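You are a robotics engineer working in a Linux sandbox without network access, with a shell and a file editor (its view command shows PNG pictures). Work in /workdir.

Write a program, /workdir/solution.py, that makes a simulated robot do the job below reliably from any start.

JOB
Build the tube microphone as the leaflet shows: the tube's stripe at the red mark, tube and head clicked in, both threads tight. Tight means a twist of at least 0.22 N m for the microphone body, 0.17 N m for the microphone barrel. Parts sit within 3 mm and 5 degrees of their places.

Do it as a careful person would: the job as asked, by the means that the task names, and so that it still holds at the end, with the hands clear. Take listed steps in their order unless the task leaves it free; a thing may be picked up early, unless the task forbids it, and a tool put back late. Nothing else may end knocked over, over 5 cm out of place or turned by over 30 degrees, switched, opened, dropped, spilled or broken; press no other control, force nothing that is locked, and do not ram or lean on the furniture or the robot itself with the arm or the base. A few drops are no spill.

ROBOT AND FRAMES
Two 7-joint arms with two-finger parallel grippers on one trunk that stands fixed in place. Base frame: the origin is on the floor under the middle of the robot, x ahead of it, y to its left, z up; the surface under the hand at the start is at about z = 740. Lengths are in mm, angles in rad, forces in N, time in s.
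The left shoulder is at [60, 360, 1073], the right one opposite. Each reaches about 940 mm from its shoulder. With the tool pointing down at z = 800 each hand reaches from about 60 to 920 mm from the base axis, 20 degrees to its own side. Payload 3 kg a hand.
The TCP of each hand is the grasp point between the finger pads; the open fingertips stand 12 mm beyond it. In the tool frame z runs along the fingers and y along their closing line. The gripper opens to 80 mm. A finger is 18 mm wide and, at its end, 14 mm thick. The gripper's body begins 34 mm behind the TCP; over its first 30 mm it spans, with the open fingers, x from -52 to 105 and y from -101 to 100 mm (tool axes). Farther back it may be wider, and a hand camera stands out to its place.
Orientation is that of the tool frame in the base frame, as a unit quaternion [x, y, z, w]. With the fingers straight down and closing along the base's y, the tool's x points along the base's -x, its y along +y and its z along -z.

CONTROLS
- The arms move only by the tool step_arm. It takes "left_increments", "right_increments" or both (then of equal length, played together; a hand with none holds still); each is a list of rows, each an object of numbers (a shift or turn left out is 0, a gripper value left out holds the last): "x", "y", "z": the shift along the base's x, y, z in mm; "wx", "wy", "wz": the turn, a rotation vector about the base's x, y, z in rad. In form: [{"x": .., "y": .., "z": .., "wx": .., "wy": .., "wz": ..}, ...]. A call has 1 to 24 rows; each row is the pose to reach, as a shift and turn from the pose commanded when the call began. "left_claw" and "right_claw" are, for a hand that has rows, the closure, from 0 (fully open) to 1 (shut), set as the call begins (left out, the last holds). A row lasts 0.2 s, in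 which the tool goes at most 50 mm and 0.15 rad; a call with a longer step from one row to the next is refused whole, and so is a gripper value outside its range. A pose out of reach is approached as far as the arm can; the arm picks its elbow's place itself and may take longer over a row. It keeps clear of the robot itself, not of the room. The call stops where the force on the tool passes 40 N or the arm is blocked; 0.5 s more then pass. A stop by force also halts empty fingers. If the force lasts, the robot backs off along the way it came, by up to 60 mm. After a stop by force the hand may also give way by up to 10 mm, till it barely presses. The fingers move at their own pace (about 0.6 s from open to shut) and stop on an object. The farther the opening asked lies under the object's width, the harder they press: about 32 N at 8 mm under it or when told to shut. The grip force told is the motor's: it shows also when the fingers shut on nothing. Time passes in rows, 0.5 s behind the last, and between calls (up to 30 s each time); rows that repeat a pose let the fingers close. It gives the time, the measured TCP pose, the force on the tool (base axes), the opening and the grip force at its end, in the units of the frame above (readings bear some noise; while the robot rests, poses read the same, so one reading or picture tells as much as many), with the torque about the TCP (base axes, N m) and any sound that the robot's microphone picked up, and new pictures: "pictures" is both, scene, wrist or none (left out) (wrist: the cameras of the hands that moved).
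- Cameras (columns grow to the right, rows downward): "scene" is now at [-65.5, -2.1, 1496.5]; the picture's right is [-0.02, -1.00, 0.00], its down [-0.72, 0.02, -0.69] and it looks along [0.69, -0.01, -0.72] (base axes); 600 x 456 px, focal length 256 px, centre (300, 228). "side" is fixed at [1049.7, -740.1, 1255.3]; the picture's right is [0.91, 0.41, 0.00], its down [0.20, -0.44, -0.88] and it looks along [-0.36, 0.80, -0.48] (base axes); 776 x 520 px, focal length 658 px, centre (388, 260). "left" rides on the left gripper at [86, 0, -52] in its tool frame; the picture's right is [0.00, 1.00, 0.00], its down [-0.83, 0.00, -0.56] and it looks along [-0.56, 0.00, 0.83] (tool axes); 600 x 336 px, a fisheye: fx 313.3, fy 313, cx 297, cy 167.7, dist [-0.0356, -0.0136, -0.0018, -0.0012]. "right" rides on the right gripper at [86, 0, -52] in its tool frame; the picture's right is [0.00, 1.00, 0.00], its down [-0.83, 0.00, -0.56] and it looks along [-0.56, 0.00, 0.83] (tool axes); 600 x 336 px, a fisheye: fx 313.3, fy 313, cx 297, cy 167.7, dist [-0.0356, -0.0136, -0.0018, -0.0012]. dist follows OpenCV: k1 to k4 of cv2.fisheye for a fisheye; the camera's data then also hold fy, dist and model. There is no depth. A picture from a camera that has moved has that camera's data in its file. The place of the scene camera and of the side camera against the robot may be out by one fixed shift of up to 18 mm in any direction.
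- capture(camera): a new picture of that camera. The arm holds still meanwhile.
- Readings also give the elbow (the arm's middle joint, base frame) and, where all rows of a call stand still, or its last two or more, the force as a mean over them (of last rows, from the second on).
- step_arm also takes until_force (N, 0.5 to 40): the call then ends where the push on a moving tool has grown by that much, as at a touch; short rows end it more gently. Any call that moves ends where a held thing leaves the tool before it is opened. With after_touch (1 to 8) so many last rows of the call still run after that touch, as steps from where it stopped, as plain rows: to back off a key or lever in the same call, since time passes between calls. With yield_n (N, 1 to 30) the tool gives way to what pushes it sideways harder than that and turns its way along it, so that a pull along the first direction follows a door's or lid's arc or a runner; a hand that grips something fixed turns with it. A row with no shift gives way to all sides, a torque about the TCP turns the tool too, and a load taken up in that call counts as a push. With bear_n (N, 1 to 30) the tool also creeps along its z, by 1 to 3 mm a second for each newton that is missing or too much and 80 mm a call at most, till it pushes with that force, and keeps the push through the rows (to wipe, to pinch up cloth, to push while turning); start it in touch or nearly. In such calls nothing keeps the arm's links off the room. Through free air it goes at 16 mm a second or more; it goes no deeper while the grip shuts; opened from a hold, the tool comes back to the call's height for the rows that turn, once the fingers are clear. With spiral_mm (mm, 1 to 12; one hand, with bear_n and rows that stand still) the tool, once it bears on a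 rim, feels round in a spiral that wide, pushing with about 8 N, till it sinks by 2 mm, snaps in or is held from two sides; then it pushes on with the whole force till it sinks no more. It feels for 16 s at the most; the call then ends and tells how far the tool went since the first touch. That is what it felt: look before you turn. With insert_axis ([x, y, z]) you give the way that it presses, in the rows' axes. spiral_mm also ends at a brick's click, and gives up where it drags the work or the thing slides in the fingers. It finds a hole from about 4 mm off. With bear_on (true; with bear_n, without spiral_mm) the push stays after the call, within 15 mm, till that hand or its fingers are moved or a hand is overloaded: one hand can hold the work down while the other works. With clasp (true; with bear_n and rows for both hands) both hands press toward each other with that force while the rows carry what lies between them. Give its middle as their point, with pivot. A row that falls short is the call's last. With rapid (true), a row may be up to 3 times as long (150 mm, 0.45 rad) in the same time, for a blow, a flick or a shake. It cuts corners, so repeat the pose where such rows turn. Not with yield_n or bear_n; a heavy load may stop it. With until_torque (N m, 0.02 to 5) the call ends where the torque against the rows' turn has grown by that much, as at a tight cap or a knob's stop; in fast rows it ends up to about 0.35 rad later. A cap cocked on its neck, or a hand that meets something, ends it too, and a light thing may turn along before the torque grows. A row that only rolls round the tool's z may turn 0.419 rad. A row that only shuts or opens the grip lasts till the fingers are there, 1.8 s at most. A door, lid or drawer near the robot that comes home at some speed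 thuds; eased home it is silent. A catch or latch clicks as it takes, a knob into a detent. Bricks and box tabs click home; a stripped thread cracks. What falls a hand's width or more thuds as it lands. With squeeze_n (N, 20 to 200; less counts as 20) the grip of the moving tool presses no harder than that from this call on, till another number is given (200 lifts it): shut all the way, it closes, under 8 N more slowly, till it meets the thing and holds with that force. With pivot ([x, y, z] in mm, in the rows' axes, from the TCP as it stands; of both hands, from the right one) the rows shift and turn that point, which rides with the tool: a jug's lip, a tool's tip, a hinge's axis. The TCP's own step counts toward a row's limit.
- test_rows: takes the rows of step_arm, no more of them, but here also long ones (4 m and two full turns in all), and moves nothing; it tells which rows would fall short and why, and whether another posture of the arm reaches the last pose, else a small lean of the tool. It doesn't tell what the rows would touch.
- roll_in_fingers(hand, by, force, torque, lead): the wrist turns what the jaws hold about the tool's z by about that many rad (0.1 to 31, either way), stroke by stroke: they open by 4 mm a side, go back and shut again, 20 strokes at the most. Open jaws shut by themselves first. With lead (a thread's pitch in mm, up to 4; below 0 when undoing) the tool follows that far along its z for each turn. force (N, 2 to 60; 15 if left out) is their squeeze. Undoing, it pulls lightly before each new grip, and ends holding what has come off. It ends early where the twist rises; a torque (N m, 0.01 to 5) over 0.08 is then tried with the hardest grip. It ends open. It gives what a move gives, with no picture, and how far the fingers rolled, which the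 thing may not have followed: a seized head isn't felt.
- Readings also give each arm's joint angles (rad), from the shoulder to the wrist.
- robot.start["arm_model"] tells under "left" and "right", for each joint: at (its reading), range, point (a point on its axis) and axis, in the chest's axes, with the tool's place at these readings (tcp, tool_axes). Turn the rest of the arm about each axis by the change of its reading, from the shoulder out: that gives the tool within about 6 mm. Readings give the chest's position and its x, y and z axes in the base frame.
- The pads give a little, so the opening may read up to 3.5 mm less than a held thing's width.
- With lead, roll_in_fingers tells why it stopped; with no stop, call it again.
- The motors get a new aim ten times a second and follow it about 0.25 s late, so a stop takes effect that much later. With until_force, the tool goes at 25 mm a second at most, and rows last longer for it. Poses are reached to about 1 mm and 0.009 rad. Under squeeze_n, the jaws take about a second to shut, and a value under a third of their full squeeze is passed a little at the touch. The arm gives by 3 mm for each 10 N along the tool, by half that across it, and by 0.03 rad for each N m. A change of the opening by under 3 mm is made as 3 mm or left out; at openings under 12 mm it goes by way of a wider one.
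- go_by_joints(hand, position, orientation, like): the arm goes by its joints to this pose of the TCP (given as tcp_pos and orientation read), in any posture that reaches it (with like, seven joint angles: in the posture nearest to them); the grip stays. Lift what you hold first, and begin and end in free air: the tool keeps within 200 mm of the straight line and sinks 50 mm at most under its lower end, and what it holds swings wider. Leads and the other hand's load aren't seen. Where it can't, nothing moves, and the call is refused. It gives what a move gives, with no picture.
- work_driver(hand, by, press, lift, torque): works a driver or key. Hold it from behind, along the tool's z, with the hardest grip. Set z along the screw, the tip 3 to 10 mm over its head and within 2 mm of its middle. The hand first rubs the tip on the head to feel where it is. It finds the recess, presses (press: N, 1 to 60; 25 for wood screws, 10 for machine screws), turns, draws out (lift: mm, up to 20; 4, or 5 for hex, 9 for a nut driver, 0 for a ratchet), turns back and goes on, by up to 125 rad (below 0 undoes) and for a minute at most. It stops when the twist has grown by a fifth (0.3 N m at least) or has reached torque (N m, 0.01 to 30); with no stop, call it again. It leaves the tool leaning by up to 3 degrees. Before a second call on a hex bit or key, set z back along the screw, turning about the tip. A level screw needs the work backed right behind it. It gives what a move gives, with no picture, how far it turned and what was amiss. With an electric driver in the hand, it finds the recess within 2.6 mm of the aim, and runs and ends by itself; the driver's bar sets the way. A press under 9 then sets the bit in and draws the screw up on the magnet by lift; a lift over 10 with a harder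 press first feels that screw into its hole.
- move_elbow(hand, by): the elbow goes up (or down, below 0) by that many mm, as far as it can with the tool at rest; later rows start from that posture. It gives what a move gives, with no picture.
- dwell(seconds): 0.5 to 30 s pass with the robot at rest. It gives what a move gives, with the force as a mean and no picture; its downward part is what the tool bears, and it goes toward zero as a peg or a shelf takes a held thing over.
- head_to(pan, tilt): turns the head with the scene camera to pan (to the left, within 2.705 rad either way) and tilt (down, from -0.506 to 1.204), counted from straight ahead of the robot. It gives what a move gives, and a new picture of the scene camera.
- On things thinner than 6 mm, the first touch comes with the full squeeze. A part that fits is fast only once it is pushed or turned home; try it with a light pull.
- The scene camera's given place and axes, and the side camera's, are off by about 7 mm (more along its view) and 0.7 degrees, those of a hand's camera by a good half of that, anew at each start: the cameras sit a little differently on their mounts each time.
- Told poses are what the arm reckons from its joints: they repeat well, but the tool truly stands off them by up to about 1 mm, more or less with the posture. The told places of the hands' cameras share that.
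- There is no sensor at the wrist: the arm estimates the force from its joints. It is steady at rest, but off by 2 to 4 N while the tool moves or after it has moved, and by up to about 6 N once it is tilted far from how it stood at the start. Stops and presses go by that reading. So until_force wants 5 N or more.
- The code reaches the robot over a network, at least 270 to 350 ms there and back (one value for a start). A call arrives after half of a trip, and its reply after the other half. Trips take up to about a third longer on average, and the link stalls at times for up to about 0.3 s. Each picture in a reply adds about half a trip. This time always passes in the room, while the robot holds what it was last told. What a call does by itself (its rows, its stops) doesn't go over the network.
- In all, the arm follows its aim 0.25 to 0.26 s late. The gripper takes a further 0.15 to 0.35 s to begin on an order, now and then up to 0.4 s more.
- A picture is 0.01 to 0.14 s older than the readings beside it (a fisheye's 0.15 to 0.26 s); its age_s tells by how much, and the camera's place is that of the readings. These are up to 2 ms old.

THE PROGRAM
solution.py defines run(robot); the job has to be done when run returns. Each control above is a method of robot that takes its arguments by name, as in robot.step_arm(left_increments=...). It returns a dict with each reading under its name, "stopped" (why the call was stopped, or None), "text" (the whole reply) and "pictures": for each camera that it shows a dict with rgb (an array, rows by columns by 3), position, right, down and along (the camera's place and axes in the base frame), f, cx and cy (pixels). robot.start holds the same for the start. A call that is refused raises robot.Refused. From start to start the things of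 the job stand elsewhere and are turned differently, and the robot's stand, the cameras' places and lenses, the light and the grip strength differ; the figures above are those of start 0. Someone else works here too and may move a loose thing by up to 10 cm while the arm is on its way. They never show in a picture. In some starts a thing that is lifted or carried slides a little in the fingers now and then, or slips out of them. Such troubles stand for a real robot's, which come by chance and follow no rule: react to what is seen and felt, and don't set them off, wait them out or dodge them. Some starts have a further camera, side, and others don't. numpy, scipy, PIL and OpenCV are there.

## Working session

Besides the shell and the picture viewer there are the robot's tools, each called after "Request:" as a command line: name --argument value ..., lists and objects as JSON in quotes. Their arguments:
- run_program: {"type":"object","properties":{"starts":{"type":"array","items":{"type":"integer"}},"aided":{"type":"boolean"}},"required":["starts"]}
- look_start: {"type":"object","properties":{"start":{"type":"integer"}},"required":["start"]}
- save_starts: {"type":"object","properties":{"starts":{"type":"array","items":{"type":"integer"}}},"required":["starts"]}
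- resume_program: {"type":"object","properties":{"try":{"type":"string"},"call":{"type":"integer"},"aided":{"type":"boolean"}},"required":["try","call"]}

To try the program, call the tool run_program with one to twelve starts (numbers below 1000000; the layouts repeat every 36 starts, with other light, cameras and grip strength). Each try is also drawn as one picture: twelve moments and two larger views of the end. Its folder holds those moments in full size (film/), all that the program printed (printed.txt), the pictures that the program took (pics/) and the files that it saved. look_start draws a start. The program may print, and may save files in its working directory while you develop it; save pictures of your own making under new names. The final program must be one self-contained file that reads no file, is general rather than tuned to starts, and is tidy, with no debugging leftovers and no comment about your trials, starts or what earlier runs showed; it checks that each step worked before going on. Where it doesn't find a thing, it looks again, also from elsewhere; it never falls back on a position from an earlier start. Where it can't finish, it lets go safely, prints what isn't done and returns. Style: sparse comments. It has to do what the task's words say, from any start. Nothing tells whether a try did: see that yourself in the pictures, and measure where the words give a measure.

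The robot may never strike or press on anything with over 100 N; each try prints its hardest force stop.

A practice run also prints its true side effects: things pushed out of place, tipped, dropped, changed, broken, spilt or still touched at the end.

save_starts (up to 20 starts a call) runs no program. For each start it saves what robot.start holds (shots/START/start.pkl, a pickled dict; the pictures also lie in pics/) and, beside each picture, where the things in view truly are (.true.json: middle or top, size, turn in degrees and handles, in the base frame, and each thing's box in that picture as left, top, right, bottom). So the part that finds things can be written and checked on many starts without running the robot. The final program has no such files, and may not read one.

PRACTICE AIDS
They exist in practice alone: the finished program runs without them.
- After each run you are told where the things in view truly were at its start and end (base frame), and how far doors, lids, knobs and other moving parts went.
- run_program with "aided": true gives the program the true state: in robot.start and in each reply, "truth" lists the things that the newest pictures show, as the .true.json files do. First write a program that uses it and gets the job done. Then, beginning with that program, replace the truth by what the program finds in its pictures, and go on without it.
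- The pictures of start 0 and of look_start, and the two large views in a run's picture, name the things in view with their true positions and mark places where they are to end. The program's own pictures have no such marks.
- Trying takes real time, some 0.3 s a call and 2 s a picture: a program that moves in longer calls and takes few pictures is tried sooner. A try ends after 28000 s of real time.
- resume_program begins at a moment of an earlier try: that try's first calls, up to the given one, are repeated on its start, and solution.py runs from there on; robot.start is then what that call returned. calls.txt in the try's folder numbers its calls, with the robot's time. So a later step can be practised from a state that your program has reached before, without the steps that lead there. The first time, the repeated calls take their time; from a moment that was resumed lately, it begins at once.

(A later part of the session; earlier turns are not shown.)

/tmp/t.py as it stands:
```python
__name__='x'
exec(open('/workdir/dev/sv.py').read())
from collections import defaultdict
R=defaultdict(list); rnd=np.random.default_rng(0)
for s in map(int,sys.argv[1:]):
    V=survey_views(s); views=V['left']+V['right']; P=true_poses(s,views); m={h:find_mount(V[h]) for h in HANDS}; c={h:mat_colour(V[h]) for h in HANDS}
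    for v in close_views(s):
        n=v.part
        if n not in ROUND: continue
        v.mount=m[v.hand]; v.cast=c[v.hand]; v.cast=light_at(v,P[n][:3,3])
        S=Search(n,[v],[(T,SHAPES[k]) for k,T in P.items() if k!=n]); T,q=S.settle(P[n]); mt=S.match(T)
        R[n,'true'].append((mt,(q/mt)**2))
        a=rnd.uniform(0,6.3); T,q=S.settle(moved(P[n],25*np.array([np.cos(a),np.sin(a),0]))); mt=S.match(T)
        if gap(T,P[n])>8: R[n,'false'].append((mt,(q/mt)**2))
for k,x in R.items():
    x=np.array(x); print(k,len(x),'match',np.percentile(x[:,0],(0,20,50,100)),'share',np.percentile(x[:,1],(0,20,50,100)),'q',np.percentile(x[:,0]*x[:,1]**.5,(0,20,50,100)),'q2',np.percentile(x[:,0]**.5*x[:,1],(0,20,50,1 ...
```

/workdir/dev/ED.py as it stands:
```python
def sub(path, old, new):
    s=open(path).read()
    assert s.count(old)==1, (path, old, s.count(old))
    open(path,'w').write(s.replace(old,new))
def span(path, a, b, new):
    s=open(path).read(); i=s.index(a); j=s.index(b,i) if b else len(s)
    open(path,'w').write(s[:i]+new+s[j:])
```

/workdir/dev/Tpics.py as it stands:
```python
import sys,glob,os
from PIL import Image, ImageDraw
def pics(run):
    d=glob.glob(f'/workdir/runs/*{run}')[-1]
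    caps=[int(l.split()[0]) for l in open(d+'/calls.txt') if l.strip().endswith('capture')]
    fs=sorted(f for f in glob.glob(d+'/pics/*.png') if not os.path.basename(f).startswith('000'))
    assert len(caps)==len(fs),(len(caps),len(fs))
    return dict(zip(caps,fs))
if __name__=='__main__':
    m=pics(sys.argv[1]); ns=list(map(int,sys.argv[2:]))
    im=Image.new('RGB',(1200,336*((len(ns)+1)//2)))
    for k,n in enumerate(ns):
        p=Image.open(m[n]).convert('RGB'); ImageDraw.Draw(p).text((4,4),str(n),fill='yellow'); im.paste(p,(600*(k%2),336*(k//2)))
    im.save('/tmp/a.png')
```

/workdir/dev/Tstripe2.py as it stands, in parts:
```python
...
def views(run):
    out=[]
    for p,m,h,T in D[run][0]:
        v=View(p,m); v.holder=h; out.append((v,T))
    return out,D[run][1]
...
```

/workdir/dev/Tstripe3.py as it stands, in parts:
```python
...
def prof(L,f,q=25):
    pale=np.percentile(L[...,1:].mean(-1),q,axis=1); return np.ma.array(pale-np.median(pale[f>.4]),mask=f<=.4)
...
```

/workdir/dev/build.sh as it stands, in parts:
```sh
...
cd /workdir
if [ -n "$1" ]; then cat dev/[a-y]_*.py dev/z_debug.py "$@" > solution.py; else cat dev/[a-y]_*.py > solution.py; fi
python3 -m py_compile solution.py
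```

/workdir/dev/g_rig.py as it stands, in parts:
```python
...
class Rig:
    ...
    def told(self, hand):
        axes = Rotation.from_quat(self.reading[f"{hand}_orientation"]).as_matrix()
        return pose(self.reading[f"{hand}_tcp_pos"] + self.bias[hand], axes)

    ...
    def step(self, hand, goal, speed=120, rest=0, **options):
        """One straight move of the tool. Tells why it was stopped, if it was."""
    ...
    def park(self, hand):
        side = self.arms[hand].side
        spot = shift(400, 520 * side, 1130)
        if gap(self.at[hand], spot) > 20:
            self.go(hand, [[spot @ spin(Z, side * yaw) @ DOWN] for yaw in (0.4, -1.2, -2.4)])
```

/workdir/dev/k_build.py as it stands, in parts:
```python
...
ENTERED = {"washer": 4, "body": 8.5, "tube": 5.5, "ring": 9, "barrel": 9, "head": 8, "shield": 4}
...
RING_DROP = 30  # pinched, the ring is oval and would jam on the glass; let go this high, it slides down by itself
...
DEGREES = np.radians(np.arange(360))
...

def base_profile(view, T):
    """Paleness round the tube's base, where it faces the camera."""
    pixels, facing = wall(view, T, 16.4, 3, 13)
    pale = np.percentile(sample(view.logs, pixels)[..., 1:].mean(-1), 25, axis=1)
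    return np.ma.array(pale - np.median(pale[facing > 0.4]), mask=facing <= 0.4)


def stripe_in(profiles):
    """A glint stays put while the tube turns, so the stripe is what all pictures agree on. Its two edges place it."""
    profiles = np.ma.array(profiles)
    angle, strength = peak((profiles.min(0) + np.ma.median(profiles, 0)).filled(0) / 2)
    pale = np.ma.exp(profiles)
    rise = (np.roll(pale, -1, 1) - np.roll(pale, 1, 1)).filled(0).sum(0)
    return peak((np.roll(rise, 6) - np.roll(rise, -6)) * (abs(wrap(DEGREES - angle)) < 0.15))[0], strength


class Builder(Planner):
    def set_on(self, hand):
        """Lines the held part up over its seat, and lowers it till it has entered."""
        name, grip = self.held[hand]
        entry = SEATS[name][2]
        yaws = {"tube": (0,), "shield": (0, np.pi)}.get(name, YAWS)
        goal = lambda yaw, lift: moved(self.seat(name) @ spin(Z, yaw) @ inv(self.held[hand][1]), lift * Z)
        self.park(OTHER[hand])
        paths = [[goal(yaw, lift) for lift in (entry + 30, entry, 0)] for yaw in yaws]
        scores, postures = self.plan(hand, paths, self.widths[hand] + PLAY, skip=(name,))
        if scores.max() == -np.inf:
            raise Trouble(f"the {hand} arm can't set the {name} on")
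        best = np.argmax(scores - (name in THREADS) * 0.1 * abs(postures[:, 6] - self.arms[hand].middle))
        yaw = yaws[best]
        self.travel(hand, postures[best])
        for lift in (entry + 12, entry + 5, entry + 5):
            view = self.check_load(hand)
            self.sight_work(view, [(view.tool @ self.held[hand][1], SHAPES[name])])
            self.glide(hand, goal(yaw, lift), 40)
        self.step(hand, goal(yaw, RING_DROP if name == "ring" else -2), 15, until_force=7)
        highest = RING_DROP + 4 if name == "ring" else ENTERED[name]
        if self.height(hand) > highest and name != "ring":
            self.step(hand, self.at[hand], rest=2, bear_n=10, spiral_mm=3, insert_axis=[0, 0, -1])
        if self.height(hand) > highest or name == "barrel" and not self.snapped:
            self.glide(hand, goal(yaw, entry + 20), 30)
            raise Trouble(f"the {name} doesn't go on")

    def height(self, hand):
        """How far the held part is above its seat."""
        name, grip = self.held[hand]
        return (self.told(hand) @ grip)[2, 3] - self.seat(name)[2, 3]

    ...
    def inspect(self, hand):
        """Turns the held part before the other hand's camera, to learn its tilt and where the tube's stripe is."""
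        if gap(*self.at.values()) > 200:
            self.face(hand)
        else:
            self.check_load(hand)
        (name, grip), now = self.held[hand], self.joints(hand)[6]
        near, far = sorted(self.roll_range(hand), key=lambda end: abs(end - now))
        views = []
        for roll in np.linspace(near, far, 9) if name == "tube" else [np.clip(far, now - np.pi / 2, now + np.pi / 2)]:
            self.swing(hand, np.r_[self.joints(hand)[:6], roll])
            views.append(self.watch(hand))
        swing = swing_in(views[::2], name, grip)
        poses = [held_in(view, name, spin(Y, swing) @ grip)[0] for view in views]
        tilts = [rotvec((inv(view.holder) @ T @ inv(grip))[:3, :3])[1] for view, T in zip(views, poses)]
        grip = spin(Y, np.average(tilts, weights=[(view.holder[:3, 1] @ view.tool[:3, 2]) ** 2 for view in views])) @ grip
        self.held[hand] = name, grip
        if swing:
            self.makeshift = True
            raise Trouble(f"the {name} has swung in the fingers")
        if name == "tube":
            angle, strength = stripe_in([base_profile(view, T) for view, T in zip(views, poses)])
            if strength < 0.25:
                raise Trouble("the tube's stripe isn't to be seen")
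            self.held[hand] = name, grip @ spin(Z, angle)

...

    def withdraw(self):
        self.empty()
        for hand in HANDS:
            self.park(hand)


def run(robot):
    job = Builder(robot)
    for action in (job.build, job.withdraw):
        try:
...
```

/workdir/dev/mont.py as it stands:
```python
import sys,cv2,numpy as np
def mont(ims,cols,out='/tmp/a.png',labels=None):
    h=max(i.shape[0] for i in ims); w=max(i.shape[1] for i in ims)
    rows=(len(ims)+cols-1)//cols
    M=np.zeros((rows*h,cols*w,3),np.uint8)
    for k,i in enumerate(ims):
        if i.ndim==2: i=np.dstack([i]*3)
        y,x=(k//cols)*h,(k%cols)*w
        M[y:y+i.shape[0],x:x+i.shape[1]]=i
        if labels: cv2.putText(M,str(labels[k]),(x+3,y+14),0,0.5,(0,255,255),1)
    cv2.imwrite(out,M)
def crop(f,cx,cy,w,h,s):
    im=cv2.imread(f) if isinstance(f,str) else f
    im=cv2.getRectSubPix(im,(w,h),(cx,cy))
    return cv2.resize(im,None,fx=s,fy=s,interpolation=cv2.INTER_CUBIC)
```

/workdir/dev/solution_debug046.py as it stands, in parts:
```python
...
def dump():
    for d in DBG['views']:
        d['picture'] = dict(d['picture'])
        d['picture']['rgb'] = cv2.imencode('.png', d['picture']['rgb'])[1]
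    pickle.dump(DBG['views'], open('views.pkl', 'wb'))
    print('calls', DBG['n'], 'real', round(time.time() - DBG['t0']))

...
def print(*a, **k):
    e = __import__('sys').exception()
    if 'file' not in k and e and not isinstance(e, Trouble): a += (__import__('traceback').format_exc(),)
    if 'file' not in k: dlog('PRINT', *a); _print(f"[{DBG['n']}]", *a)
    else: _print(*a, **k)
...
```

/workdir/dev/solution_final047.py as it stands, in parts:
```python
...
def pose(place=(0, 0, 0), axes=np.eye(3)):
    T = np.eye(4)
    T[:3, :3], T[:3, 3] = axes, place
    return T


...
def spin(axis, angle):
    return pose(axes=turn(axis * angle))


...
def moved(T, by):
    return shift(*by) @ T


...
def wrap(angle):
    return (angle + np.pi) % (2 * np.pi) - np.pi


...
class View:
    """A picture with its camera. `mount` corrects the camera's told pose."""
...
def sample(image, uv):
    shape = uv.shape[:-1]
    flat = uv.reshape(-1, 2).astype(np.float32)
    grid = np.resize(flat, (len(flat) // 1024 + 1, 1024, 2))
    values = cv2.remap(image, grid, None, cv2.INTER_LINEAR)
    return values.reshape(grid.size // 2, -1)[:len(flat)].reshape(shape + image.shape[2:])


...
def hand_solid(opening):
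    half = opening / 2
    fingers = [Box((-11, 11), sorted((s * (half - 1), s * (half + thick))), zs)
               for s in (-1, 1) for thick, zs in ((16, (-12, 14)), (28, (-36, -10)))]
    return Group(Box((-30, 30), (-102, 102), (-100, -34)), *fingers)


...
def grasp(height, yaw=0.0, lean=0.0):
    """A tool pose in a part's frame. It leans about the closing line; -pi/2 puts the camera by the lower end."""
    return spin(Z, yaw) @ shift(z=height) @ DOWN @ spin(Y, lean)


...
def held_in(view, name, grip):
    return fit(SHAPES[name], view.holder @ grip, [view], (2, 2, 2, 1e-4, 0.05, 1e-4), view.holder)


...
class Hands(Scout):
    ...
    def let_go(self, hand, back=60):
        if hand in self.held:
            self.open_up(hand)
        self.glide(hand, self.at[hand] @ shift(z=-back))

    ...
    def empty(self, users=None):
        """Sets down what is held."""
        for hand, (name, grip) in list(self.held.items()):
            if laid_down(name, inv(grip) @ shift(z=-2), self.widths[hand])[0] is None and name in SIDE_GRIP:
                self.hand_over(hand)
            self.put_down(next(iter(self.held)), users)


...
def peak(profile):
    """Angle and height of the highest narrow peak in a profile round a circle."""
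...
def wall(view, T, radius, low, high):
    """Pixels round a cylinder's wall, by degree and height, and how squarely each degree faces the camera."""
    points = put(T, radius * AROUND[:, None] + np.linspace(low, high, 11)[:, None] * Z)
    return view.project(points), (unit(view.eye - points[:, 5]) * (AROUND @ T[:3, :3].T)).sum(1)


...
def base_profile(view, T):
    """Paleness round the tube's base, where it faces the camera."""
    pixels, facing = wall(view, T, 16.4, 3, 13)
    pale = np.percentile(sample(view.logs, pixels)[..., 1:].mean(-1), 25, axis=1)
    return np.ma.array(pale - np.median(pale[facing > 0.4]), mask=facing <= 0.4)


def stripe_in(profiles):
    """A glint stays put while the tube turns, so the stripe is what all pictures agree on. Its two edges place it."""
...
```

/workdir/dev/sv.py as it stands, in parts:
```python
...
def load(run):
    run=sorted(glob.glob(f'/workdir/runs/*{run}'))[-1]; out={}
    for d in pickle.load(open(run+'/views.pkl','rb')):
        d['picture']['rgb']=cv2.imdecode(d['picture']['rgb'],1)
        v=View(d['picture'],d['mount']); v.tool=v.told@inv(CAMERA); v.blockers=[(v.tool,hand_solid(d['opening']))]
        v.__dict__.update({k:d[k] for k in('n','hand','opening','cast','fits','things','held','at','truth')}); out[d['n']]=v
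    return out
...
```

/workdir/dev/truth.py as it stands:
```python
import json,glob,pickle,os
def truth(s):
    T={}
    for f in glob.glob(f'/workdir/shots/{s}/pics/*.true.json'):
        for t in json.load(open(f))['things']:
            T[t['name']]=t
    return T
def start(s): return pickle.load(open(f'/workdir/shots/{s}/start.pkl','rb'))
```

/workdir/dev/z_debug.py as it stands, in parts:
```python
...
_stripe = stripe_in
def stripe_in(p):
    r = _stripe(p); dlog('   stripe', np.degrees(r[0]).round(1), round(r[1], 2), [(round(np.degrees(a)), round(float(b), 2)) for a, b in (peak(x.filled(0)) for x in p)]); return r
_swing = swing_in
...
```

```bash
cd /workdir/dev; ls -la /tmp/stripe*.pkl; cat Tstripe.py dv.py; python3 - <<'E'
import pickle
st=pickle.load(open('/workdir/runs/051_start300/st.pkl','rb')); print(st)
E
cat ../runs/047_start300/pics/183_left.json
```

```text
-rw-r--r-- 1 agent agent 103564235 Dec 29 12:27 /tmp/stripe0.pkl
-rw-r--r-- 1 agent agent 119916494 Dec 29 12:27 /tmp/stripe1.pkl
exec(open('/workdir/dev/sv.py').read().split("if __name__")[0])
import re
def data(run):
    """last inspection of the tube: views, poses, true stripe angle in the grip frame used then"""
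    V=load(run); ins=[]; cur=[]; last=None
    for n,v in V.items():
        h=OTHER[v.hand]
        if h in v.held and v.held[h][0]=='tube' and v.held[h][1][2,2]<-0.7 and v.fits: cur.append(v)
        else:
            if len(cur)>=9: ins=cur[-9:]; last=None
            cur=[]
        if v.hand in v.held and v.held[v.hand][0]=='tube' and any(f[0]=='group' for f in v.fits) and 'microphone tube' in v.truth: last=(last or [])+[v]
    if not ins or not last: return None
    h=OTHER[ins[0].hand]; grip=ins[0].held[h][1]
    for v in ins: v.holder=v.at[h]; v.blockers.append((v.holder,hand_solid(26)))
    poses=[held_in(v,'tube',grip)[0] for v in ins]
    tr=[np.radians(v.truth['microphone tube']['yaw']-90)-bearing((v.tool@grip)[:,0]) for v in last[-3:]]
    return ins,poses,bearing(np.mean([(np.cos(a),np.sin(a)) for a in tr],0))
if __name__=='__main__':
    out={}
    for run in sys.argv[2:]:
        d=data(run)
        if d:
            ins,poses,tr=d
            for v in ins: v.__dict__.pop('edges',None); v.fits=[]; v.truth=None; v.blockers=[]
            out[run]=[(dict(v.picture),v.mount,v.holder,T) for v,T in zip(ins,poses)],tr
            a,s=stripe_in([base_profile(v,T) for v,T in zip(ins,poses)])
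            print(run,'%.1f %.2f'%(np.degrees(wrap(tr-a)),s),flush=True)
    pickle.dump(out,open(f'/tmp/stripe{sys.argv[1]}.pkl','wb'))
import sys,glob,pickle,json,os
sys.path.insert(0,'/workdir/dev')
from mont import *
from truth import truth,start
for _f in sorted(glob.glob('/workdir/dev/[a-y]_*.py')): exec(compile(open(_f).read(),_f,'exec'))
np.set_printoptions(precision=2,suppress=True,linewidth=170)
def draw(v,things,s=3,box=None,gamma=0.6,others=()):
    im=(255*(v.picture['rgb'][...,::-1]/255)**gamma).astype('uint8')
    uvs=[v.project(put(T,visible_outline(v,sh,T,others)[0])) for T,sh in things]
    if box is None: x0,y0,x1,y1=0,0,*v.size
    elif isinstance(box,int):
        c=v.project(things[0][0][:3,3]) if not len(uvs[0]) else (uvs[0].min(0)+uvs[0].max(0))/2
        x0=int(np.clip(c[0]-box/2,0,v.size[0]-box)); y0=int(np.clip(c[1]-box/2,0,v.size[1]-box)); x1,y1=x0+box,y0+box
    else: x0,y0,x1,y1=box
    im=cv2.resize(im[y0:y1,x0:x1],None,fx=s,fy=s,interpolation=cv2.INTER_CUBIC)
    for uv in uvs:
        for u in uv: cv2.circle(im,tuple(int(k) for k in ((u-(x0,y0)+.5)*s-.5)*16),12,(0,255,255),-1,cv2.LINE_AA,4)
    return im
from scipy.optimize import minimize
d2r=np.radians
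def survey_views(start_no):
    f=sorted(glob.glob(f'/workdir/runs/*start{start_no}/survey.pkl'))[-1]
    V={'left':[],'right':[],'scene':[]}
    for h,p,o in pickle.load(open(f,'rb')):
        v=View(p); v.hand=h
        if h!='scene': v.tool=v.told@inv(CAMERA); v.blockers=[(v.tool,hand_solid(o))]; v.opening=o
        V[h].append(v)
    return V
def tpose(t,dyaw=0): return shift(t['centre'][0],t['centre'][1],740)@spin(Z,d2r(t['yaw']+dyaw))
def edge_score(shape,T,views,w=0.6):
    s=[]
    for v in views:
        p,n=visible_outline(v,shape,T)
        if len(p):
            uv=v.project(put(T,p)); s.append(np.sqrt(np.minimum(contrast(sample(v.logs,uv+w*n)-sample(v.logs,uv-w*n)),0.3)))
    return np.concatenate(s).mean() if s else 0
def tune(make,params,items,span=2.0,rounds=2,keys=None):
    """items: [[T,views,freedom]]"""
    params=dict(params)
    for r in range(rounds):
        for k in keys or params:
            xs=params[k]+np.linspace(-span,span,13)
            sc=np.array([np.mean([edge_score(make(**{**params,k:x}),T,vs) for T,vs,_ in items]) for x in xs])
            i=int(np.clip(sc.argmax(),1,11)); den=sc[i-1]+sc[i+1]-2*sc[i]
            params[k]=round(float(xs[i]+np.clip((sc[i-1]-sc[i+1])/(2*den-1e-12),-1,1)*(xs[1]-xs[0])),2)
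        for it in items: it[0]=fit(make(**params),it[0],it[1],it[2])[0]
        span*=0.5
    return params
def triang(obs):
    """obs: [(view,(u,v))]"""
    from scipy.optimize import least_squares
    r=least_squares(lambda p:np.concatenate([v.project(p)-uv for v,uv in obs]),obs[0][0].eye+200*obs[0][0].T[:3,2]); return r.x,abs(r.fun).max()
NAMES={'foot':'microphone foot','washer':'shock washer','ring':'tube damper ring','body':'microphone body','tube':'microphone tube','barrel':'microphone barrel','head':'capsule head','shield':'pop shield','leaflet':'leaflet'}
FLAT=[20,20,1e-3,1e-5,1e-5,1]
def close_views(s):
    f=sorted(glob.glob(f'/workdir/runs/*start{s}/close.pkl'))[-1]; out=[]
    for n,h,p,o,t in pickle.load(open(f,'rb')):
        v=View(p); v.hand=h; v.tool=v.told@inv(CAMERA); v.blockers=[(v.tool,hand_solid(o))]; v.opening=o; v.part={b:a for a,b in NAMES.items()}[n]; v.t=t; out.append(v)
    return out
def lie(x,y,z,heading,tilt): return shift(x,y,z)@spin(Z,heading)@spin(Y,tilt)
def true_poses(s,V):
    t=full_truth(s); P={}
    for n in('foot','washer','ring','leaflet'):
        if NAMES[n] in t: P[n]=tpose(t[NAMES[n]])
    P['body']=tpose(t[NAMES['body']],-90); P['shield']=tpose(t[NAMES['shield']])@shift(z=2); P['rack']=P['shield']@shift(-62,0,-2)@spin(Z,np.pi)
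    for n,mid,dy in(('tube',22,-61),('barrel',52,180),('head',-11,180)):
        k=t[NAMES[n]]; hs=[d2r(k['yaw']+dy)] if k['tilt'] in(90,96) else np.arange(0,6.28,.1)
        c=[lie(*k['centre'],h,d2r(k['tilt']))@shift(z=-mid) for h in hs]
        P[n]=max(c,key=lambda T:edge_score(SHAPES[n],T,V,1.)) if len(c)>1 else c[0]
    return P
def full_truth(s):
    t=dict(truth(s%36))
    if glob.glob(f'/workdir/runs/*start{s}/close.pkl'):
        for k,x in pickle.load(open(sorted(glob.glob(f'/workdir/runs/*start{s}/close.pkl'))[-1],'rb'))[0][4].items(): t.setdefault(k,x)
    return t
{'stopped': None, 'text': 'taken', 'time_s': 395.0, 'left_tcp_pos': [667.2, -31.5, 895.5], 'left_orientation': [0.794, 0.472, -0.328, 0.196], 'left_ft_force': [0.6, -1.6, 0.5], 'left_moment': [0.09, 0.04, 0.03], 'left_grip_width': 80.0, 'left_finger_force': 0.0, 'left_joint angles': [-0.232, 1.075, 0.923, 1.426, 0.0, 0.995, -1.693], 'left_elbow': [369.1, 365.9, 1180.1], 'right_tcp_pos': [630.2, -99.0, 860.2], 'right_orientation': [0.581, 0.714, 0.384, -0.071], 'right_ft_force': [1.2, -1.8, 4.9], 'right_moment': [-0.52, 0.21, 0.31], 'right_grip_width': 25.5, 'right_finger_force': 33.6, 'right_joint angles': [-0.613, 0.885, 0.88, 2.225, -0.565, -0.148, 1.855], 'right_elbow': [324.0, -467.2, 1233.0], 'chest position': [0.0, 0.0, 1073.1], 'chest axes': [[1.0, 0.0, 0.0], [0.0, 1.0, 0.0], [0.0, 0.0, 1.0]], 'head pan, tilt': [-0.084, 0.855], 'stops so far': '2, the hardest at 71 N', 'taken': '', 'arm_model': {'left': {'at': [0.16389, 0.03578, 0.09372, 2.00137, -0.00384, 1.10497, 0.25918], 'range': [[-2.86234, 2.86234], [-1.72788, 1.72788], [-2.86234, 2.86234], [0.10472, 3.03687], [-2.86234, 2.86234], [-0.57596, 3.12414], [-3.64774, 2.07694]], 'point': [[60.0, 360.0, 0.0], [60.0, 360.0, 0.0], [71.1, 358.2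, 315.8], [150.9, 337.1, 312.9], [518.3, 240.0, 214.0], [518.3, 240.0, 214.0], [603.4, 217.4, 106.9]], 'axis': [[0.0, 0.0, -1.0], [0.1632, 0.9866, 0.0], [-0.0352, 0.0058, -0.9994], [0.2548, 0.967, -0.0033], [-0.8634, 0.229, 0.4495], [0.2565, 0.9666, 0.0001], [0.0002, -0.0002, 1.0]], 'slides': [False, False, False, False, False, False, False], 'tcp': [603.3, 217.5, 6.9], 'tool_axes': [[-1.0, 0.0002, 0.0002], [0.0002, 1.0, 0.0002], [-0.0002, 0.0002, -1.0]]}, 'right': {'at': [0.09303, 0.05219, -0.03456, 2.21238, 0.00244, 0.87738, 0.05655], 'range': [[-2.86234, 2.86234], [-1.72788, 1.72788], [-2.86234, 2.86234], [0.10472, 3.03687], [-2.86234, 2.86234], [-0.57596, 3.12414], [-3.64774, 2.07694]], 'point': [[60.0, -360.0, 0.0], [60.0, -360.0, 0.0], [76.4, -358.5, 315.6], [158.7, -353.7, 311.3], [506.1, -333.6, 129.2], [506.1, -333.6, 129.2], [593.9, -328.6, 22.2]], 'axis': [[0.0, 0.0, 1.0], [-0.0929, 0.9957, 0.0], [0.052, 0.0049, 0.9986], [-0.0585, 0.9983, -0.0018], [0.7676, 0.0438, -0.6394], [-0.0569, 0.9984, 0.0001], [-0.0003, 0.0001, -1.0]], 'slides': [False, False, False, False, False, False, False], 'tcp': [593.9, -328.6, -77.8], 'tool_axes': [[-1.0, -0.0004, 0.0003], [-0.0004, 1.0, 0.0001], [-0.0003, 0.0001, -1.0]]}}}
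{"position": [713.6, 53.5, 870.5], "right": [0.8786, -0.4777, -0.0008], "down": [-0.0886, -0.1647, 0.9823], "along": [-0.4693, -0.863, -0.187], "f": 313.3, "cx": 297.0, "cy": 167.7, "fy": 313.0, "dist": [-0.0356, -0.0136, -0.0018, -0.0012], "model": "fisheye", "age_s": 0.211}
```

```bash
cd /workdir/dev; cat > Tstripe4.py <<'E'
exec(open('/workdir/dev/dv.py').read())
from Tpics import pics
from PIL import Image
m=pics('047_start300')
def pic(n):
    p=json.load(open(m[n][:-3]+'json')); p['rgb']=np.array(Image.open(m[n]).convert('RGB')); return p
V=pickle.load(open('/workdir/runs/048_start300/views.pkl','rb'))
mount=[d['mount'] for d in V if d['hand']=='left'][-1]
st=pickle.load(open('/workdir/runs/051_start300/st.pkl','rb'))
H=pose(st['right_tcp_pos'],Rotation.from_quat(st['right_orientation']).as_matrix())
grip=inv(grasp(38,np.pi)); out=[]
for n,q in zip(range(140,157,2),np.linspace(-3.498,1.855,9)):
    v=View(pic(n),mount); v.holder=H@spin(Z,q-1.855); v.blockers=[(v.told@inv(CAMERA),hand_solid(80)),(v.holder,hand_solid(26))]
    T,s=held_in(v,'tube',grip); p=base_profile(v,T); a,h=peak(p.filled(0)); print(n,round(s,2),(inv(v.holder)@T)[:3,3],round(np.degrees(a)),round(h,2),np.flatnonzero(np.diff(p.mask)))
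    out.append((v.picture,mount,v.holder,T,p))
print(np.degrees(stripe_in([o[-1] for o in out])[0]),stripe_in([o[-1] for o in out])[1])
pickle.dump(out,open('/tmp/s300.pkl','wb'))
im=np.vstack([np.tile(np.clip(o[-1].filled(-1)*120+90,0,255),(25,1)) for o in out]).astype('uint8'); cv2.imwrite('/tmp/a.png',cv2.resize(im,None,fx=3,fy=2,interpolation=cv2.INTER_NEAREST))
E
python3 Tstripe4.py
```

```text
140 0.66 [-1.88  1.39 37.36] 63 1.16 [ 65 317]
142 0.64 [-0.68  1.14 36.86] 73 1.16 [101 356]
144 0.66 [ 0.29 -0.13 37.71] 98 0.8 [ 34 139]
146 0.7 [ 0.11  0.23 37.77] 137 0.73 [ 73 176]
148 0.72 [ 0.18  0.07 37.59] 175 1.17 [112 215]
150 0.65 [ 1.33  1.47 38.1 ] 213 1.3 [148 254]
152 0.64 [ 2.71 -0.09 38.14] 250 1.0 [186 292]
154 0.64 [ 0.92 -0.79 37.38] 289 1.15 [227 333]
156 0.67 [-0.94 -0.76 37.26] 328 0.93 [ 11 265]
77.17295192233941 0.48478556
```

View /tmp/a.png

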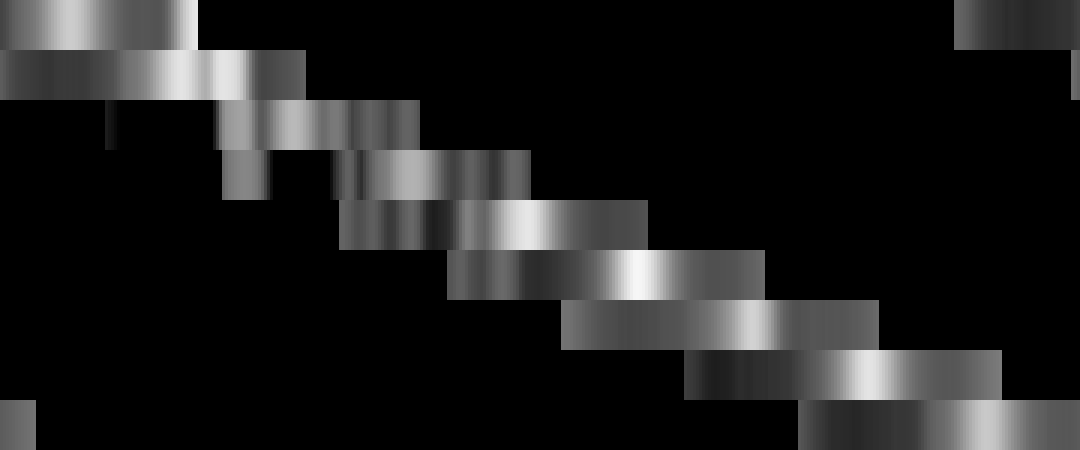

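```bash
cd /workdir/dev; (python3 Tstripe.py 2 $(for s in 288 289 290 291 292 293 294; do echo r046_start$s; done) > /tmp/o2.txt 2>&1 &  python3 Tstripe.py 3 $(for s in 295 296 297 298 299; do echo r046_start$s; done) r048_start300 r048_start303 > /tmp/o3.txt 2>&1; wait); cat /tmp/o2.txt /tmp/o3.txt
cat > Tstripe5.py <<'E'
exec(open('/workdir/dev/dv.py').read())
D={}
for k in range(4): D.update(pickle.load(open(f'/tmp/stripe{k}.pkl','rb')))
D['047_300']=([o[:4] for o in pickle.load(open('/tmp/s300.pkl','rb'))],np.radians(78.5))
P={}
for run,(vs,tr) in D.items():
    pr=[]
    for p,m,h,T in vs:
        v=View(p,m); px,f=wall(v,T,16.4,3,13); pr.append((sample(v.logs,px),f))
    P[run]=pr,tr
pickle.dump(P,open('/tmp/prof.pkl','wb')); print(len(P))
E
python3 Tstripe5.py
```

```text
Traceback (most recent call last):
  File "/workdir/dev/Tstripe.py", line 22, in <module>
    d=data(run)
  File "/workdir/dev/Tstripe.py", line 5, in data
    V=load(run); ins=[]; cur=[]; last=None
  File "<string>", line 4, in load
IndexError: list index out of range
Traceback (most recent call last):
  File "/workdir/dev/Tstripe.py", line 22, in <module>
    d=data(run)
  File "/workdir/dev/Tstripe.py", line 5, in data
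    V=load(run); ins=[]; cur=[]; last=None
  File "<string>", line 4, in load
IndexError: list index out of rangeTraceback (most recent call last):
  File "/workdir/dev/Tstripe5.py", line 3, in <module>
    for k in range(4): D.update(pickle.load(open(f'/tmp/stripe{k}.pkl','rb')))
                                            ~~~~^^^^^^^^^^^^^^^^^^^^^^^^^^^^
FileNotFoundError: [Errno 2] No such file or directory: '/tmp/stripe2.pkl'
```

```bash
cd /workdir/dev; (python3 Tstripe.py 2 $(for s in 288 289 290 291 292 293 294; do echo 046_start$s; done) > /tmp/o2.txt 2>&1 &  python3 Tstripe.py 3 $(for s in 295 296 297 298 299; do echo 046_start$s; done) 048_start300 048_start303 > /tmp/o3.txt 2>&1; wait); cat /tmp/o2.txt /tmp/o3.txt; python3 Tstripe5.py
cat > Tstripe6.py <<'E'
exec(open('/workdir/dev/dv.py').read())
P=pickle.load(open('/tmp/prof.pkl','rb'))
def prof(L,f):
    pale=np.percentile(L[...,1:].mean(-1),25,axis=1); return np.ma.array(pale-np.median(pale[f>.4]),mask=f<=.4)
def raw(L): return np.percentile(L[...,1:].mean(-1),25,axis=1)
sm=lambda p,h=3: sum(np.roll(p,k,-1) for k in range(-h,h+1))/(2*h+1)
def still(ps,fs):
    lit=np.ma.median(np.ma.array([np.roll(p,-f) for p,f in zip(ps,fs)]),0)
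    return np.ma.array([p-np.roll(lit,f) for p,f in zip(ps,fs)]),lit
def hat(ps,d=12,h=2):
    s=sm(ps,h); return s-np.ma.maximum(np.roll(s,d,-1),np.roll(s,-d,-1))
def hat2(ps,d=12,h=2):
    s=sm(ps,h); return s-(np.roll(s,d,-1)+np.roll(s,-d,-1))/2
mm=lambda ps:(ps.min(0)+np.ma.median(ps,0)).filled(0)/2
def methods(pr):
    ps=np.ma.array([prof(*p) for p in pr]); fs=[f.argmax() for _,f in pr]; st,lit=still(ps,fs)
    R=np.array([raw(L) for L,_ in pr]); mask=ps.mask
    hr=np.ma.array(hat(R),mask=mask); h2=np.ma.array(hat2(R),mask=mask)
    yield 'old',sm(mm(ps))
    yield 'still mm',sm(mm(st))
    yield 'still mean',sm(st.mean(0).filled(0))
    yield 'still med',sm(np.ma.median(st,0).filled(0))
    yield 'hat mm',mm(hr)
    yield 'hat med',np.ma.median(hr,0).filled(0)
    yield 'hat mean',hr.mean(0).filled(0)
    yield 'hat still mean',still(hr,fs)[0].mean(0).filled(0)
    yield 'hat still med',np.ma.median(still(hr,fs)[0],0).filled(0)
    yield 'hat2 still mean',still(h2,fs)[0].mean(0).filled(0)
    yield 'hat2 mm',mm(h2)
    yield 'hat2 mean',h2.mean(0).filled(0)
    yield 'hat sum',hr.sum(0).filled(0)/3
    yield 'hat 2nd',np.maximum(np.sort(hr.filled(0),0)[-2],0)
    yield 'hat2 2nd',np.maximum(np.sort(h2.filled(0),0)[-2],0)
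    yield 'old 2nd',sm(np.maximum(np.sort(ps.filled(0),0)[-2],0))
res={}
for run,(pr,tr) in P.items():
    d=abs(wrap(DEGREES-tr))
    for k,s in methods(pr): s=np.asarray(s); res.setdefault(k,[]).append((s[d<.1].max(),s[d>.3].max(),np.degrees(wrap(tr-np.radians(s.argmax()))),run))
for k,r in res.items():
    a=np.array([x[:3] for x in r]); ratio=a[:,1]/a[:,0]; o=np.argsort(-ratio)[:4]
    print(f'{k:16s} true min {a[:,0].min():.2f} other max {a[:,1].max():.2f} err max {abs(a[:,2]).max():.1f} worst ratios',[(round(float(ratio[i]),2),r[i][3][-3:]) for i in o])
E
python3 Tstripe6.py
```

```text
046_start288 -0.3 0.98
046_start289 -0.4 0.93
046_start290 0.4 1.03
046_start291 0.1 0.74
046_start292 0.0 0.96
046_start293 -0.0 0.82
046_start294 0.3 1.00
046_start295 -0.4 0.95
046_start296 0.5 0.87
046_start297 0.3 1.06
046_start298 0.6 1.07
046_start299 -0.3 0.49
048_start300 0.1 0.82
048_start303 -1.1 0.86
56
old              true min 0.41 other max 0.35 err max 4.1 worst ratios [(0.64, '206'), (0.52, '279'), (0.48, '291'), (0.45, '299')]
still mm         true min 0.29 other max 0.33 err max 3.1 worst ratios [(0.61, '299'), (0.54, '300'), (0.54, '206'), (0.51, '291')]
still mean       true min 0.49 other max 0.39 err max 2.5 worst ratios [(0.54, '300'), (0.54, '299'), (0.54, '206'), (0.52, '291')]
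still med        true min 0.53 other max 0.41 err max 2.7 worst ratios [(0.63, '209'), (0.6, '258'), (0.57, '300'), (0.55, '206')]
hat mm           true min 0.00 other max 0.20 err max 132.7 worst ratios [(34.45, '300'), (0.67, '206'), (0.39, '280'), (0.38, '300')]
hat med          true min 0.08 other max 0.43 err max 132.7 worst ratios [(3.62, '300'), (0.69, '297'), (0.64, '260'), (0.61, '206')]
hat mean         true min 0.21 other max 0.43 err max 132.7 worst ratios [(1.39, '300'), (0.93, '206'), (0.74, '299'), (0.69, '260')]
hat still mean   true min 0.55 other max 0.57 err max 3.4 worst ratios [(0.68, '254'), (0.63, '209'), (0.62, '300'), (0.53, '258')]
hat still med    true min 0.62 other max 0.57 err max 3.9 worst ratios [(0.64, '254'), (0.56, '209'), (0.53, '289'), (0.53, '300')]
hat2 still mean  true min 0.72 other max 0.41 err max 2.7 worst ratios [(0.47, '299'), (0.46, '289'), (0.4, '300'), (0.39, '217')]
hat2 mm          true min 0.56 other max 0.41 err max 2.7 worst ratios [(0.53, '300'), (0.49, '206'), (0.44, '240'), (0.42, '299')]
hat2 mean        true min 0.69 other max 0.51 err max 2.5 worst ratios [(0.63, '206'), (0.59, '300'), (0.53, '265'), (0.52, '240')]
hat sum          true min 0.21 other max 0.31 err max 3.5 worst ratios [(0.96, '300'), (0.69, '297'), (0.63, '300'), (0.62, '206')]
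hat 2nd          true min 0.08 other max 0.31 err max 4.4 worst ratios [(0.84, '262'), (0.55, '297'), (0.46, '300'), (0.38, '290')]
hat2 2nd         true min 0.59 other max 0.49 err max 3.0 worst ratios [(0.67, '262'), (0.59, '297'), (0.54, '290'), (0.5, '240')]
old 2nd          true min 0.57 other max 0.84 err max 16.5 worst ratios [(1.48, '300'), (0.96, '279'), (0.96, '286'), (0.89, '204')]
```

```bash
cd /workdir/dev; for n in -3.3 -3.2 -3.1; do sed "s/linspace(-3.498/linspace($n/; s#/tmp/s300.pkl#/tmp/s300$n.pkl#" Tstripe4.py > /tmp/t.py; PYTHONPATH=. python3 /tmp/t.py | tail -1; done; cp /tmp/s300-3.2.pkl /tmp/s300.pkl; sed -i 's/78.5/89/' Tstripe5.py; python3 Tstripe5.py; python3 Tstripe6.py; echo; echo "== one end view dropped"; sed 's/^for run,(pr,tr) in P.items():/for run,(pr,tr) in [(r+s,(p[k],t)) for r,(p,t) in P.items() for s,k in (("",slice(1,9)),("",slice(0,8))) if sum(f[int(np.degrees(t))%360]>.55 for _,f in p[k])>0]:/' Tstripe6.py > /tmp/t.py; python3 /tmp/t.py
```

```text
56
old              true min 0.18 other max 0.35 err max 10.0 worst ratios [(0.77, '300'), (0.64, '206'), (0.52, '279'), (0.48, '291')]
still mm         true min 0.13 other max 0.33 err max 10.0 worst ratios [(1.88, '300'), (0.61, '299'), (0.54, '300'), (0.54, '206')]
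still mean       true min 0.26 other max 0.39 err max 13.0 worst ratios [(0.95, '300'), (0.54, '300'), (0.54, '299'), (0.54, '206')]
still med        true min 0.18 other max 0.41 err max 13.0 worst ratios [(1.38, '300'), (0.63, '209'), (0.6, '258'), (0.57, '300')]
hat mm           true min -0.70 other max 0.20 err max 132.7 worst ratios [(34.45, '300'), (0.67, '206'), (0.39, '280'), (0.37, '297')]
hat med          true min -0.47 other max 0.43 err max 132.7 worst ratios [(3.62, '300'), (0.69, '297'), (0.64, '260'), (0.61, '206')]
hat mean         true min -0.35 other max 0.43 err max 132.7 worst ratios [(1.39, '300'), (0.93, '206'), (0.74, '299'), (0.69, '260')]
hat still mean   true min 0.07 other max 0.57 err max 12.0 worst ratios [(3.54, '300'), (0.68, '254'), (0.63, '209'), (0.62, '300')]
hat still med    true min 0.30 other max 0.57 err max 13.0 worst ratios [(0.87, '300'), (0.64, '254'), (0.56, '209'), (0.53, '289')]
hat2 still mean  true min 0.30 other max 0.41 err max 11.0 worst ratios [(0.9, '300'), (0.47, '299'), (0.46, '289'), (0.4, '300')]
hat2 mm          true min -0.18 other max 0.41 err max 10.0 worst ratios [(0.53, '300'), (0.49, '206'), (0.44, '240'), (0.42, '299')]
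hat2 mean        true min 0.14 other max 0.51 err max 11.0 worst ratios [(2.51, '300'), (0.63, '206'), (0.59, '300'), (0.53, '265')]
hat sum          true min -0.35 other max 0.31 err max 11.0 worst ratios [(0.96, '300'), (0.69, '297'), (0.62, '206'), (0.62, '262')]
hat 2nd          true min 0.00 other max 0.31 err max 13.0 worst ratios [(inf, '300'), (0.84, '262'), (0.55, '297'), (0.38, '290')]
hat2 2nd         true min 0.00 other max 0.49 err max 10.0 worst ratios [(158.78, '300'), (0.67, '262'), (0.59, '297'), (0.54, '290')]
old 2nd          true min 0.27 other max 0.90 err max 27.0 worst ratios [(3.37, '300'), (0.96, '279'), (0.96, '286'), (0.89, '204')]

== one end view dropped
old              true min 0.18 other max 1.17 err max 153.2 worst ratios [(4.13, '300'), (2.74, '300'), (2.16, '206'), (1.53, '279')]
still mm         true min 0.12 other max 0.39 err max 10.0 worst ratios [(1.87, '300'), (1.48, '300'), (0.76, '279'), (0.74, '206')]
still mean       true min 0.24 other max 0.41 err max 13.0 worst ratios [(1.01, '300'), (0.89, '300'), (0.81, '279'), (0.63, '206')]
still med        true min 0.18 other max 0.44 err max 13.0 worst ratios [(1.32, '300'), (1.2, '300'), (0.78, '279'), (0.73, '209')]
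hat mm           true min -0.70 other max 0.77 err max 156.0 worst ratios [(234.03, '300'), (2.88, '206'), (1.8, '265'), (1.06, '242')]
hat med          true min -0.47 other max 0.77 err max 153.2 worst ratios [(8.39, '300'), (1.26, '206'), (1.18, '297'), (0.99, '265')]
hat mean         true min -0.35 other max 0.77 err max 153.2 worst ratios [(3.22, '300'), (1.9, '206'), (1.23, '265'), (1.18, '297')]
hat still mean   true min 0.07 other max 0.75 err max 177.2 worst ratios [(3.29, '300'), (2.45, '300'), (1.02, '206'), (0.86, '254')]
hat still med    true min 0.31 other max 0.75 err max 177.2 worst ratios [(1.05, '206'), (0.9, '300'), (0.86, '254'), (0.84, '300')]
hat2 still mean  true min 0.29 other max 0.51 err max 11.0 worst ratios [(0.94, '300'), (0.89, '300'), (0.55, '289'), (0.53, '303')]
hat2 mm          true min -0.18 other max 0.83 err max 154.2 worst ratios [(1.48, '300'), (1.08, '206'), (0.92, '265'), (0.86, '276')]
hat2 mean        true min 0.14 other max 0.83 err max 154.2 worst ratios [(4.39, '300'), (2.51, '300'), (1.2, '300'), (1.01, '206')]
hat sum          true min -0.35 other max 0.31 err max 151.0 worst ratios [(2.37, '297'), (2.05, '262'), (1.58, '220'), (1.57, '276')]
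hat 2nd          true min 0.00 other max 0.31 err max 90.7 worst ratios [(inf, '300'), (inf, '225'), (inf, '220'), (inf, '246')]
hat2 2nd         true min 0.00 other max 0.49 err max 89.8 worst ratios [(inf, '262'), (inf, '292'), (inf, '297'), (158.78, '300')]
old 2nd          true min 0.00 other max 0.90 err max 162.5 worst ratios [(inf, '292'), (18.0, '297'), (5.18, '262'), (3.86, '220')]Traceback (most recent call last):
  File "/tmp/t.py", line 1, in <module>
    exec(open('/workdir/dev/dv.py').read())
    ~~~~^^^^^^^^^^^^^^^^^^^^^^^^^^^^^^^^^^^
  File "<string>", line 3, in <module>
  File "/workdir/dev/mont.py", line 1, in <module>
    import sys,cv2,numpy as np
ModuleNotFoundError: No module named 'cv2'
Traceback (most recent call last):
  File "/tmp/t.py", line 1, in <module>
    exec(open('/workdir/dev/dv.py').read())
    ~~~~^^^^^^^^^^^^^^^^^^^^^^^^^^^^^^^^^^^
  File "<string>", line 3, in <module>
  File "/workdir/dev/mont.py", line 1, in <module>
    import sys,cv2,numpy as np
ModuleNotFoundError: No module named 'cv2'
Traceback (most recent call last):
  File "/tmp/t.py", line 1, in <module>
    exec(open('/workdir/dev/dv.py').read())
    ~~~~^^^^^^^^^^^^^^^^^^^^^^^^^^^^^^^^^^^
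  File "<string>", line 3, in <module>
  File "/workdir/dev/mont.py", line 1, in <module>
    import sys,cv2,numpy as np
ModuleNotFoundError: No module named 'cv2'
cp: cannot stat '/tmp/s300-3.2.pkl': No such file or directory
/workdir/dev/Tstripe6.py:40: RuntimeWarning: divide by zero encountered in divide
  a=np.array([x[:3] for x in r]); ratio=a[:,1]/a[:,0]; o=np.argsort(-ratio)[:4]
/tmp/t.py:40: RuntimeWarning: divide by zero encountered in divide
  a=np.array([x[:3] for x in r]); ratio=a[:,1]/a[:,0]; o=np.argsort(-ratio)[:4]
/tmp/t.py:40: RuntimeWarning: invalid value encountered in divide
  a=np.array([x[:3] for x in r]); ratio=a[:,1]/a[:,0]; o=np.argsort(-ratio)[:4]
```

```bash
cd /workdir/dev; for n in -3.3 -3.2 -3.1; do sed "s/linspace(-3.498/linspace($n/; s#/tmp/s300.pkl#/tmp/s300$n.pkl#" Tstripe4.py > Ttmp.py; python3 Ttmp.py | tail -1; done; cp /tmp/s300-3.2.pkl /tmp/s300.pkl; python3 Tstripe5.py; python3 Tstripe6.py 2>/dev/null | grep "^old  \|still\|hat2 mm"; echo; echo "== one end view dropped"; python3 /tmp/t.py 2>/dev/null | grep "^old  \|still\|hat2 mm"
```

```text
87.05013614921627 0.4659083
91.57203398647007 0.46402144
95.97420227587298 0.46372223
56
old              true min 0.41 other max 0.36 err max 4.1 worst ratios [(0.82, '300'), (0.64, '206'), (0.52, '279'), (0.48, '291')]
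still mm         true min 0.29 other max 0.33 err max 3.1 worst ratios [(0.61, '299'), (0.54, '300'), (0.54, '206'), (0.51, '291')]
still mean       true min 0.49 other max 0.39 err max 3.0 worst ratios [(0.54, '300'), (0.54, '299'), (0.54, '206'), (0.52, '291')]
still med        true min 0.53 other max 0.41 err max 4.0 worst ratios [(0.63, '209'), (0.6, '258'), (0.57, '300'), (0.55, '206')]
hat still mean   true min 0.55 other max 0.57 err max 3.4 worst ratios [(0.68, '254'), (0.63, '209'), (0.62, '300'), (0.53, '258')]
hat still med    true min 0.62 other max 0.57 err max 3.9 worst ratios [(0.64, '254'), (0.56, '209'), (0.53, '289'), (0.53, '300')]
hat2 still mean  true min 0.72 other max 0.41 err max 2.7 worst ratios [(0.47, '299'), (0.46, '289'), (0.4, '300'), (0.39, '217')]
hat2 mm          true min 0.56 other max 0.41 err max 2.7 worst ratios [(0.53, '300'), (0.49, '206'), (0.44, '240'), (0.42, '299')]

== one end view dropped
old              true min 0.37 other max 1.17 err max 153.2 worst ratios [(2.16, '206'), (1.53, '279'), (1.52, '300'), (1.51, '299')]
still mm         true min 0.21 other max 0.39 err max 4.1 worst ratios [(0.76, '279'), (0.74, '206'), (0.64, '300'), (0.64, '206')]
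still mean       true min 0.37 other max 0.41 err max 4.1 worst ratios [(0.81, '279'), (0.63, '206'), (0.62, '206'), (0.59, '300')]
still med        true min 0.37 other max 0.44 err max 4.1 worst ratios [(0.78, '279'), (0.73, '209'), (0.68, '215'), (0.67, '242')]
hat still mean   true min 0.52 other max 0.75 err max 177.2 worst ratios [(1.02, '206'), (0.86, '254'), (0.8, '300'), (0.69, '293')]
hat still med    true min 0.52 other max 0.75 err max 177.2 worst ratios [(1.05, '206'), (0.86, '254'), (0.78, '283'), (0.72, '289')]
hat2 still mean  true min 0.58 other max 0.51 err max 4.7 worst ratios [(0.55, '289'), (0.53, '303'), (0.52, '240'), (0.51, '231')]
hat2 mm          true min 0.56 other max 0.83 err max 154.2 worst ratios [(1.48, '300'), (1.08, '206'), (0.92, '265'), (0.86, '276')]
```

```bash
cd /workdir/dev; python3 - <<'E'
from ED import *
span('k_build.py','def base_profile(view, T):','class Builder','''def base_profile(view, T):
    """Paleness round the tube's base, masked where it is turned away, and the degree that faces the camera."""
    pixels, facing = wall(view, T, 16.4, 3, 13)
    pale = np.percentile(sample(view.logs, pixels)[..., 1:].mean(-1), 25, axis=1)
    return np.ma.array(pale - np.median(pale[facing > 0.4]), mask=facing <= 0.4), facing.argmax()


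def stripe_in(profiles, fronts):
    """The stripe is a narrow pale band that turns with the tube, while glints stay put. Its two edges place it."""
    profiles = np.ma.array(profiles)
    smooth = np.mean([np.roll(profiles.data, k, 1) for k in range(-2, 3)], axis=0)
    bands = np.ma.array(smooth - (np.roll(smooth, 12, 1) + np.roll(smooth, -12, 1)) / 2, mask=profiles.mask)
    glints = np.ma.median(np.ma.array([np.roll(band, -front) for band, front in zip(bands, fronts)]), 0)
    turning = (bands - np.ma.array([np.roll(glints, front) for front in fronts])).mean(0).filled(0)
    near, pale = abs(wrap(DEGREES - DEGREES[turning.argmax()])) < 0.15, np.ma.exp(profiles)
    rise = (np.roll(pale, -1, 1) - np.roll(pale, 1, 1)).filled(0).sum(0)
    return peak((np.roll(rise, 6) - np.roll(rise, -6)) * near)[0], turning.max()


''')
sub('k_build.py','''stripe_in([base_profile(view, T) for view, T in zip(views, poses)])
            if strength < 0.25:''','''stripe_in(*zip(*map(base_profile, views, poses)))
            if strength < 0.42:''')
sub('k_build.py','''        self.step(hand, goal(yaw, RING_DROP if name == "ring" else -2), 15, until_force=7)
        highest = RING_DROP + 4 if name == "ring" else ENTERED[name]
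        if self.height(hand) > highest and name != "ring":
            self.step(hand, self.at[hand], rest=2, bear_n=10, spiral_mm=3, insert_axis=[0, 0, -1])
        if self.height''','''        self.step(hand, goal(yaw, RING_DROP if name == "ring" else -2), 15, until_force=7)
        highest = RING_DROP + 4 if name == "ring" else ENTERED[name]
        if name != "ring":
            self.feel_in(hand, goal(yaw, -2), highest)
        if self.height''')
sub('k_build.py','''    def height(self, hand):''','''    def feel_in(self, hand, goal, highest):
        """Goes on with a part that has touched early: straight down if it only grazed, else round its rim."""
        for _ in range(2):
            if self.height(hand) > highest:
                self.step(hand, goal, 8, until_force=10)
        if self.height(hand) > highest:
            self.step(hand, self.at[hand], rest=2, bear_n=10, spiral_mm=3, insert_axis=[0, 0, -1])

    def height(self, hand):''')
sub('k_build.py','''    def withdraw(self):
        self.empty()
        for hand in HANDS:
            self.park(hand)


def run(robot):
    job = Builder(robot)
    for action in (job.build, job.withdraw):''','''    def unload(self):
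        """Lowers a part that is still held till it touches, right where it is."""
        for hand in list(self.held):
            self.step(hand, moved(self.at[hand], (TABLE - self.at[hand][2, 3]) * Z), 25, until_force=8)
            self.let_go(hand)

    def withdraw(self):
        for hand in HANDS:
            self.park(hand)


def run(robot):
    job = Builder(robot)
    for action in (job.build, job.empty, job.unload, job.withdraw):''')
sub('z_debug.py','''def stripe_in(p):
    r = _stripe(p);''','''def stripe_in(p, f):
    r = _stripe(p, f);''')
s=open('c_fit.py').read(); print('trials' in s); open('c_fit.py','w').write(s.replace('trials','nudges'))
E
cat > Ttmp.py <<'E'
exec(open('/workdir/dev/dv.py').read())
D={}
for k in range(4): D.update(pickle.load(open(f'/tmp/stripe{k}.pkl','rb')))
D['047_300']=([o[:4] for o in pickle.load(open('/tmp/s300.pkl','rb'))],np.radians(91))
r=[]
for run,(vs,tr) in D.items():
    a,s=stripe_in(*zip(*[base_profile(View(p,m),T) for p,m,h,T in vs])); r.append((np.degrees(wrap(tr-a)),s))
r=np.array(r); print(r.min(0),r.max(0),r.std(0))
E
python3 Ttmp.py; grep -n "stripe_in\|base_profile\|def call\|spiral" mock.py; cat all.sh
```

```text
True
[-1.09  0.72] [1.27 1.38] [0.5  0.16]
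5:    def call(self,control,**k):
#!/bin/bash
# all.sh script [starts...]
f=$1; shift; L=("$@"); [ ${#L[@]} = 0 ] && L=($(seq 0 35))
printf '%s\n' "${L[@]}" | OMP_NUM_THREADS=1 OPENBLAS_NUM_THREADS=1 xargs -P2 -n2 python3 $f | sort -n -s
```

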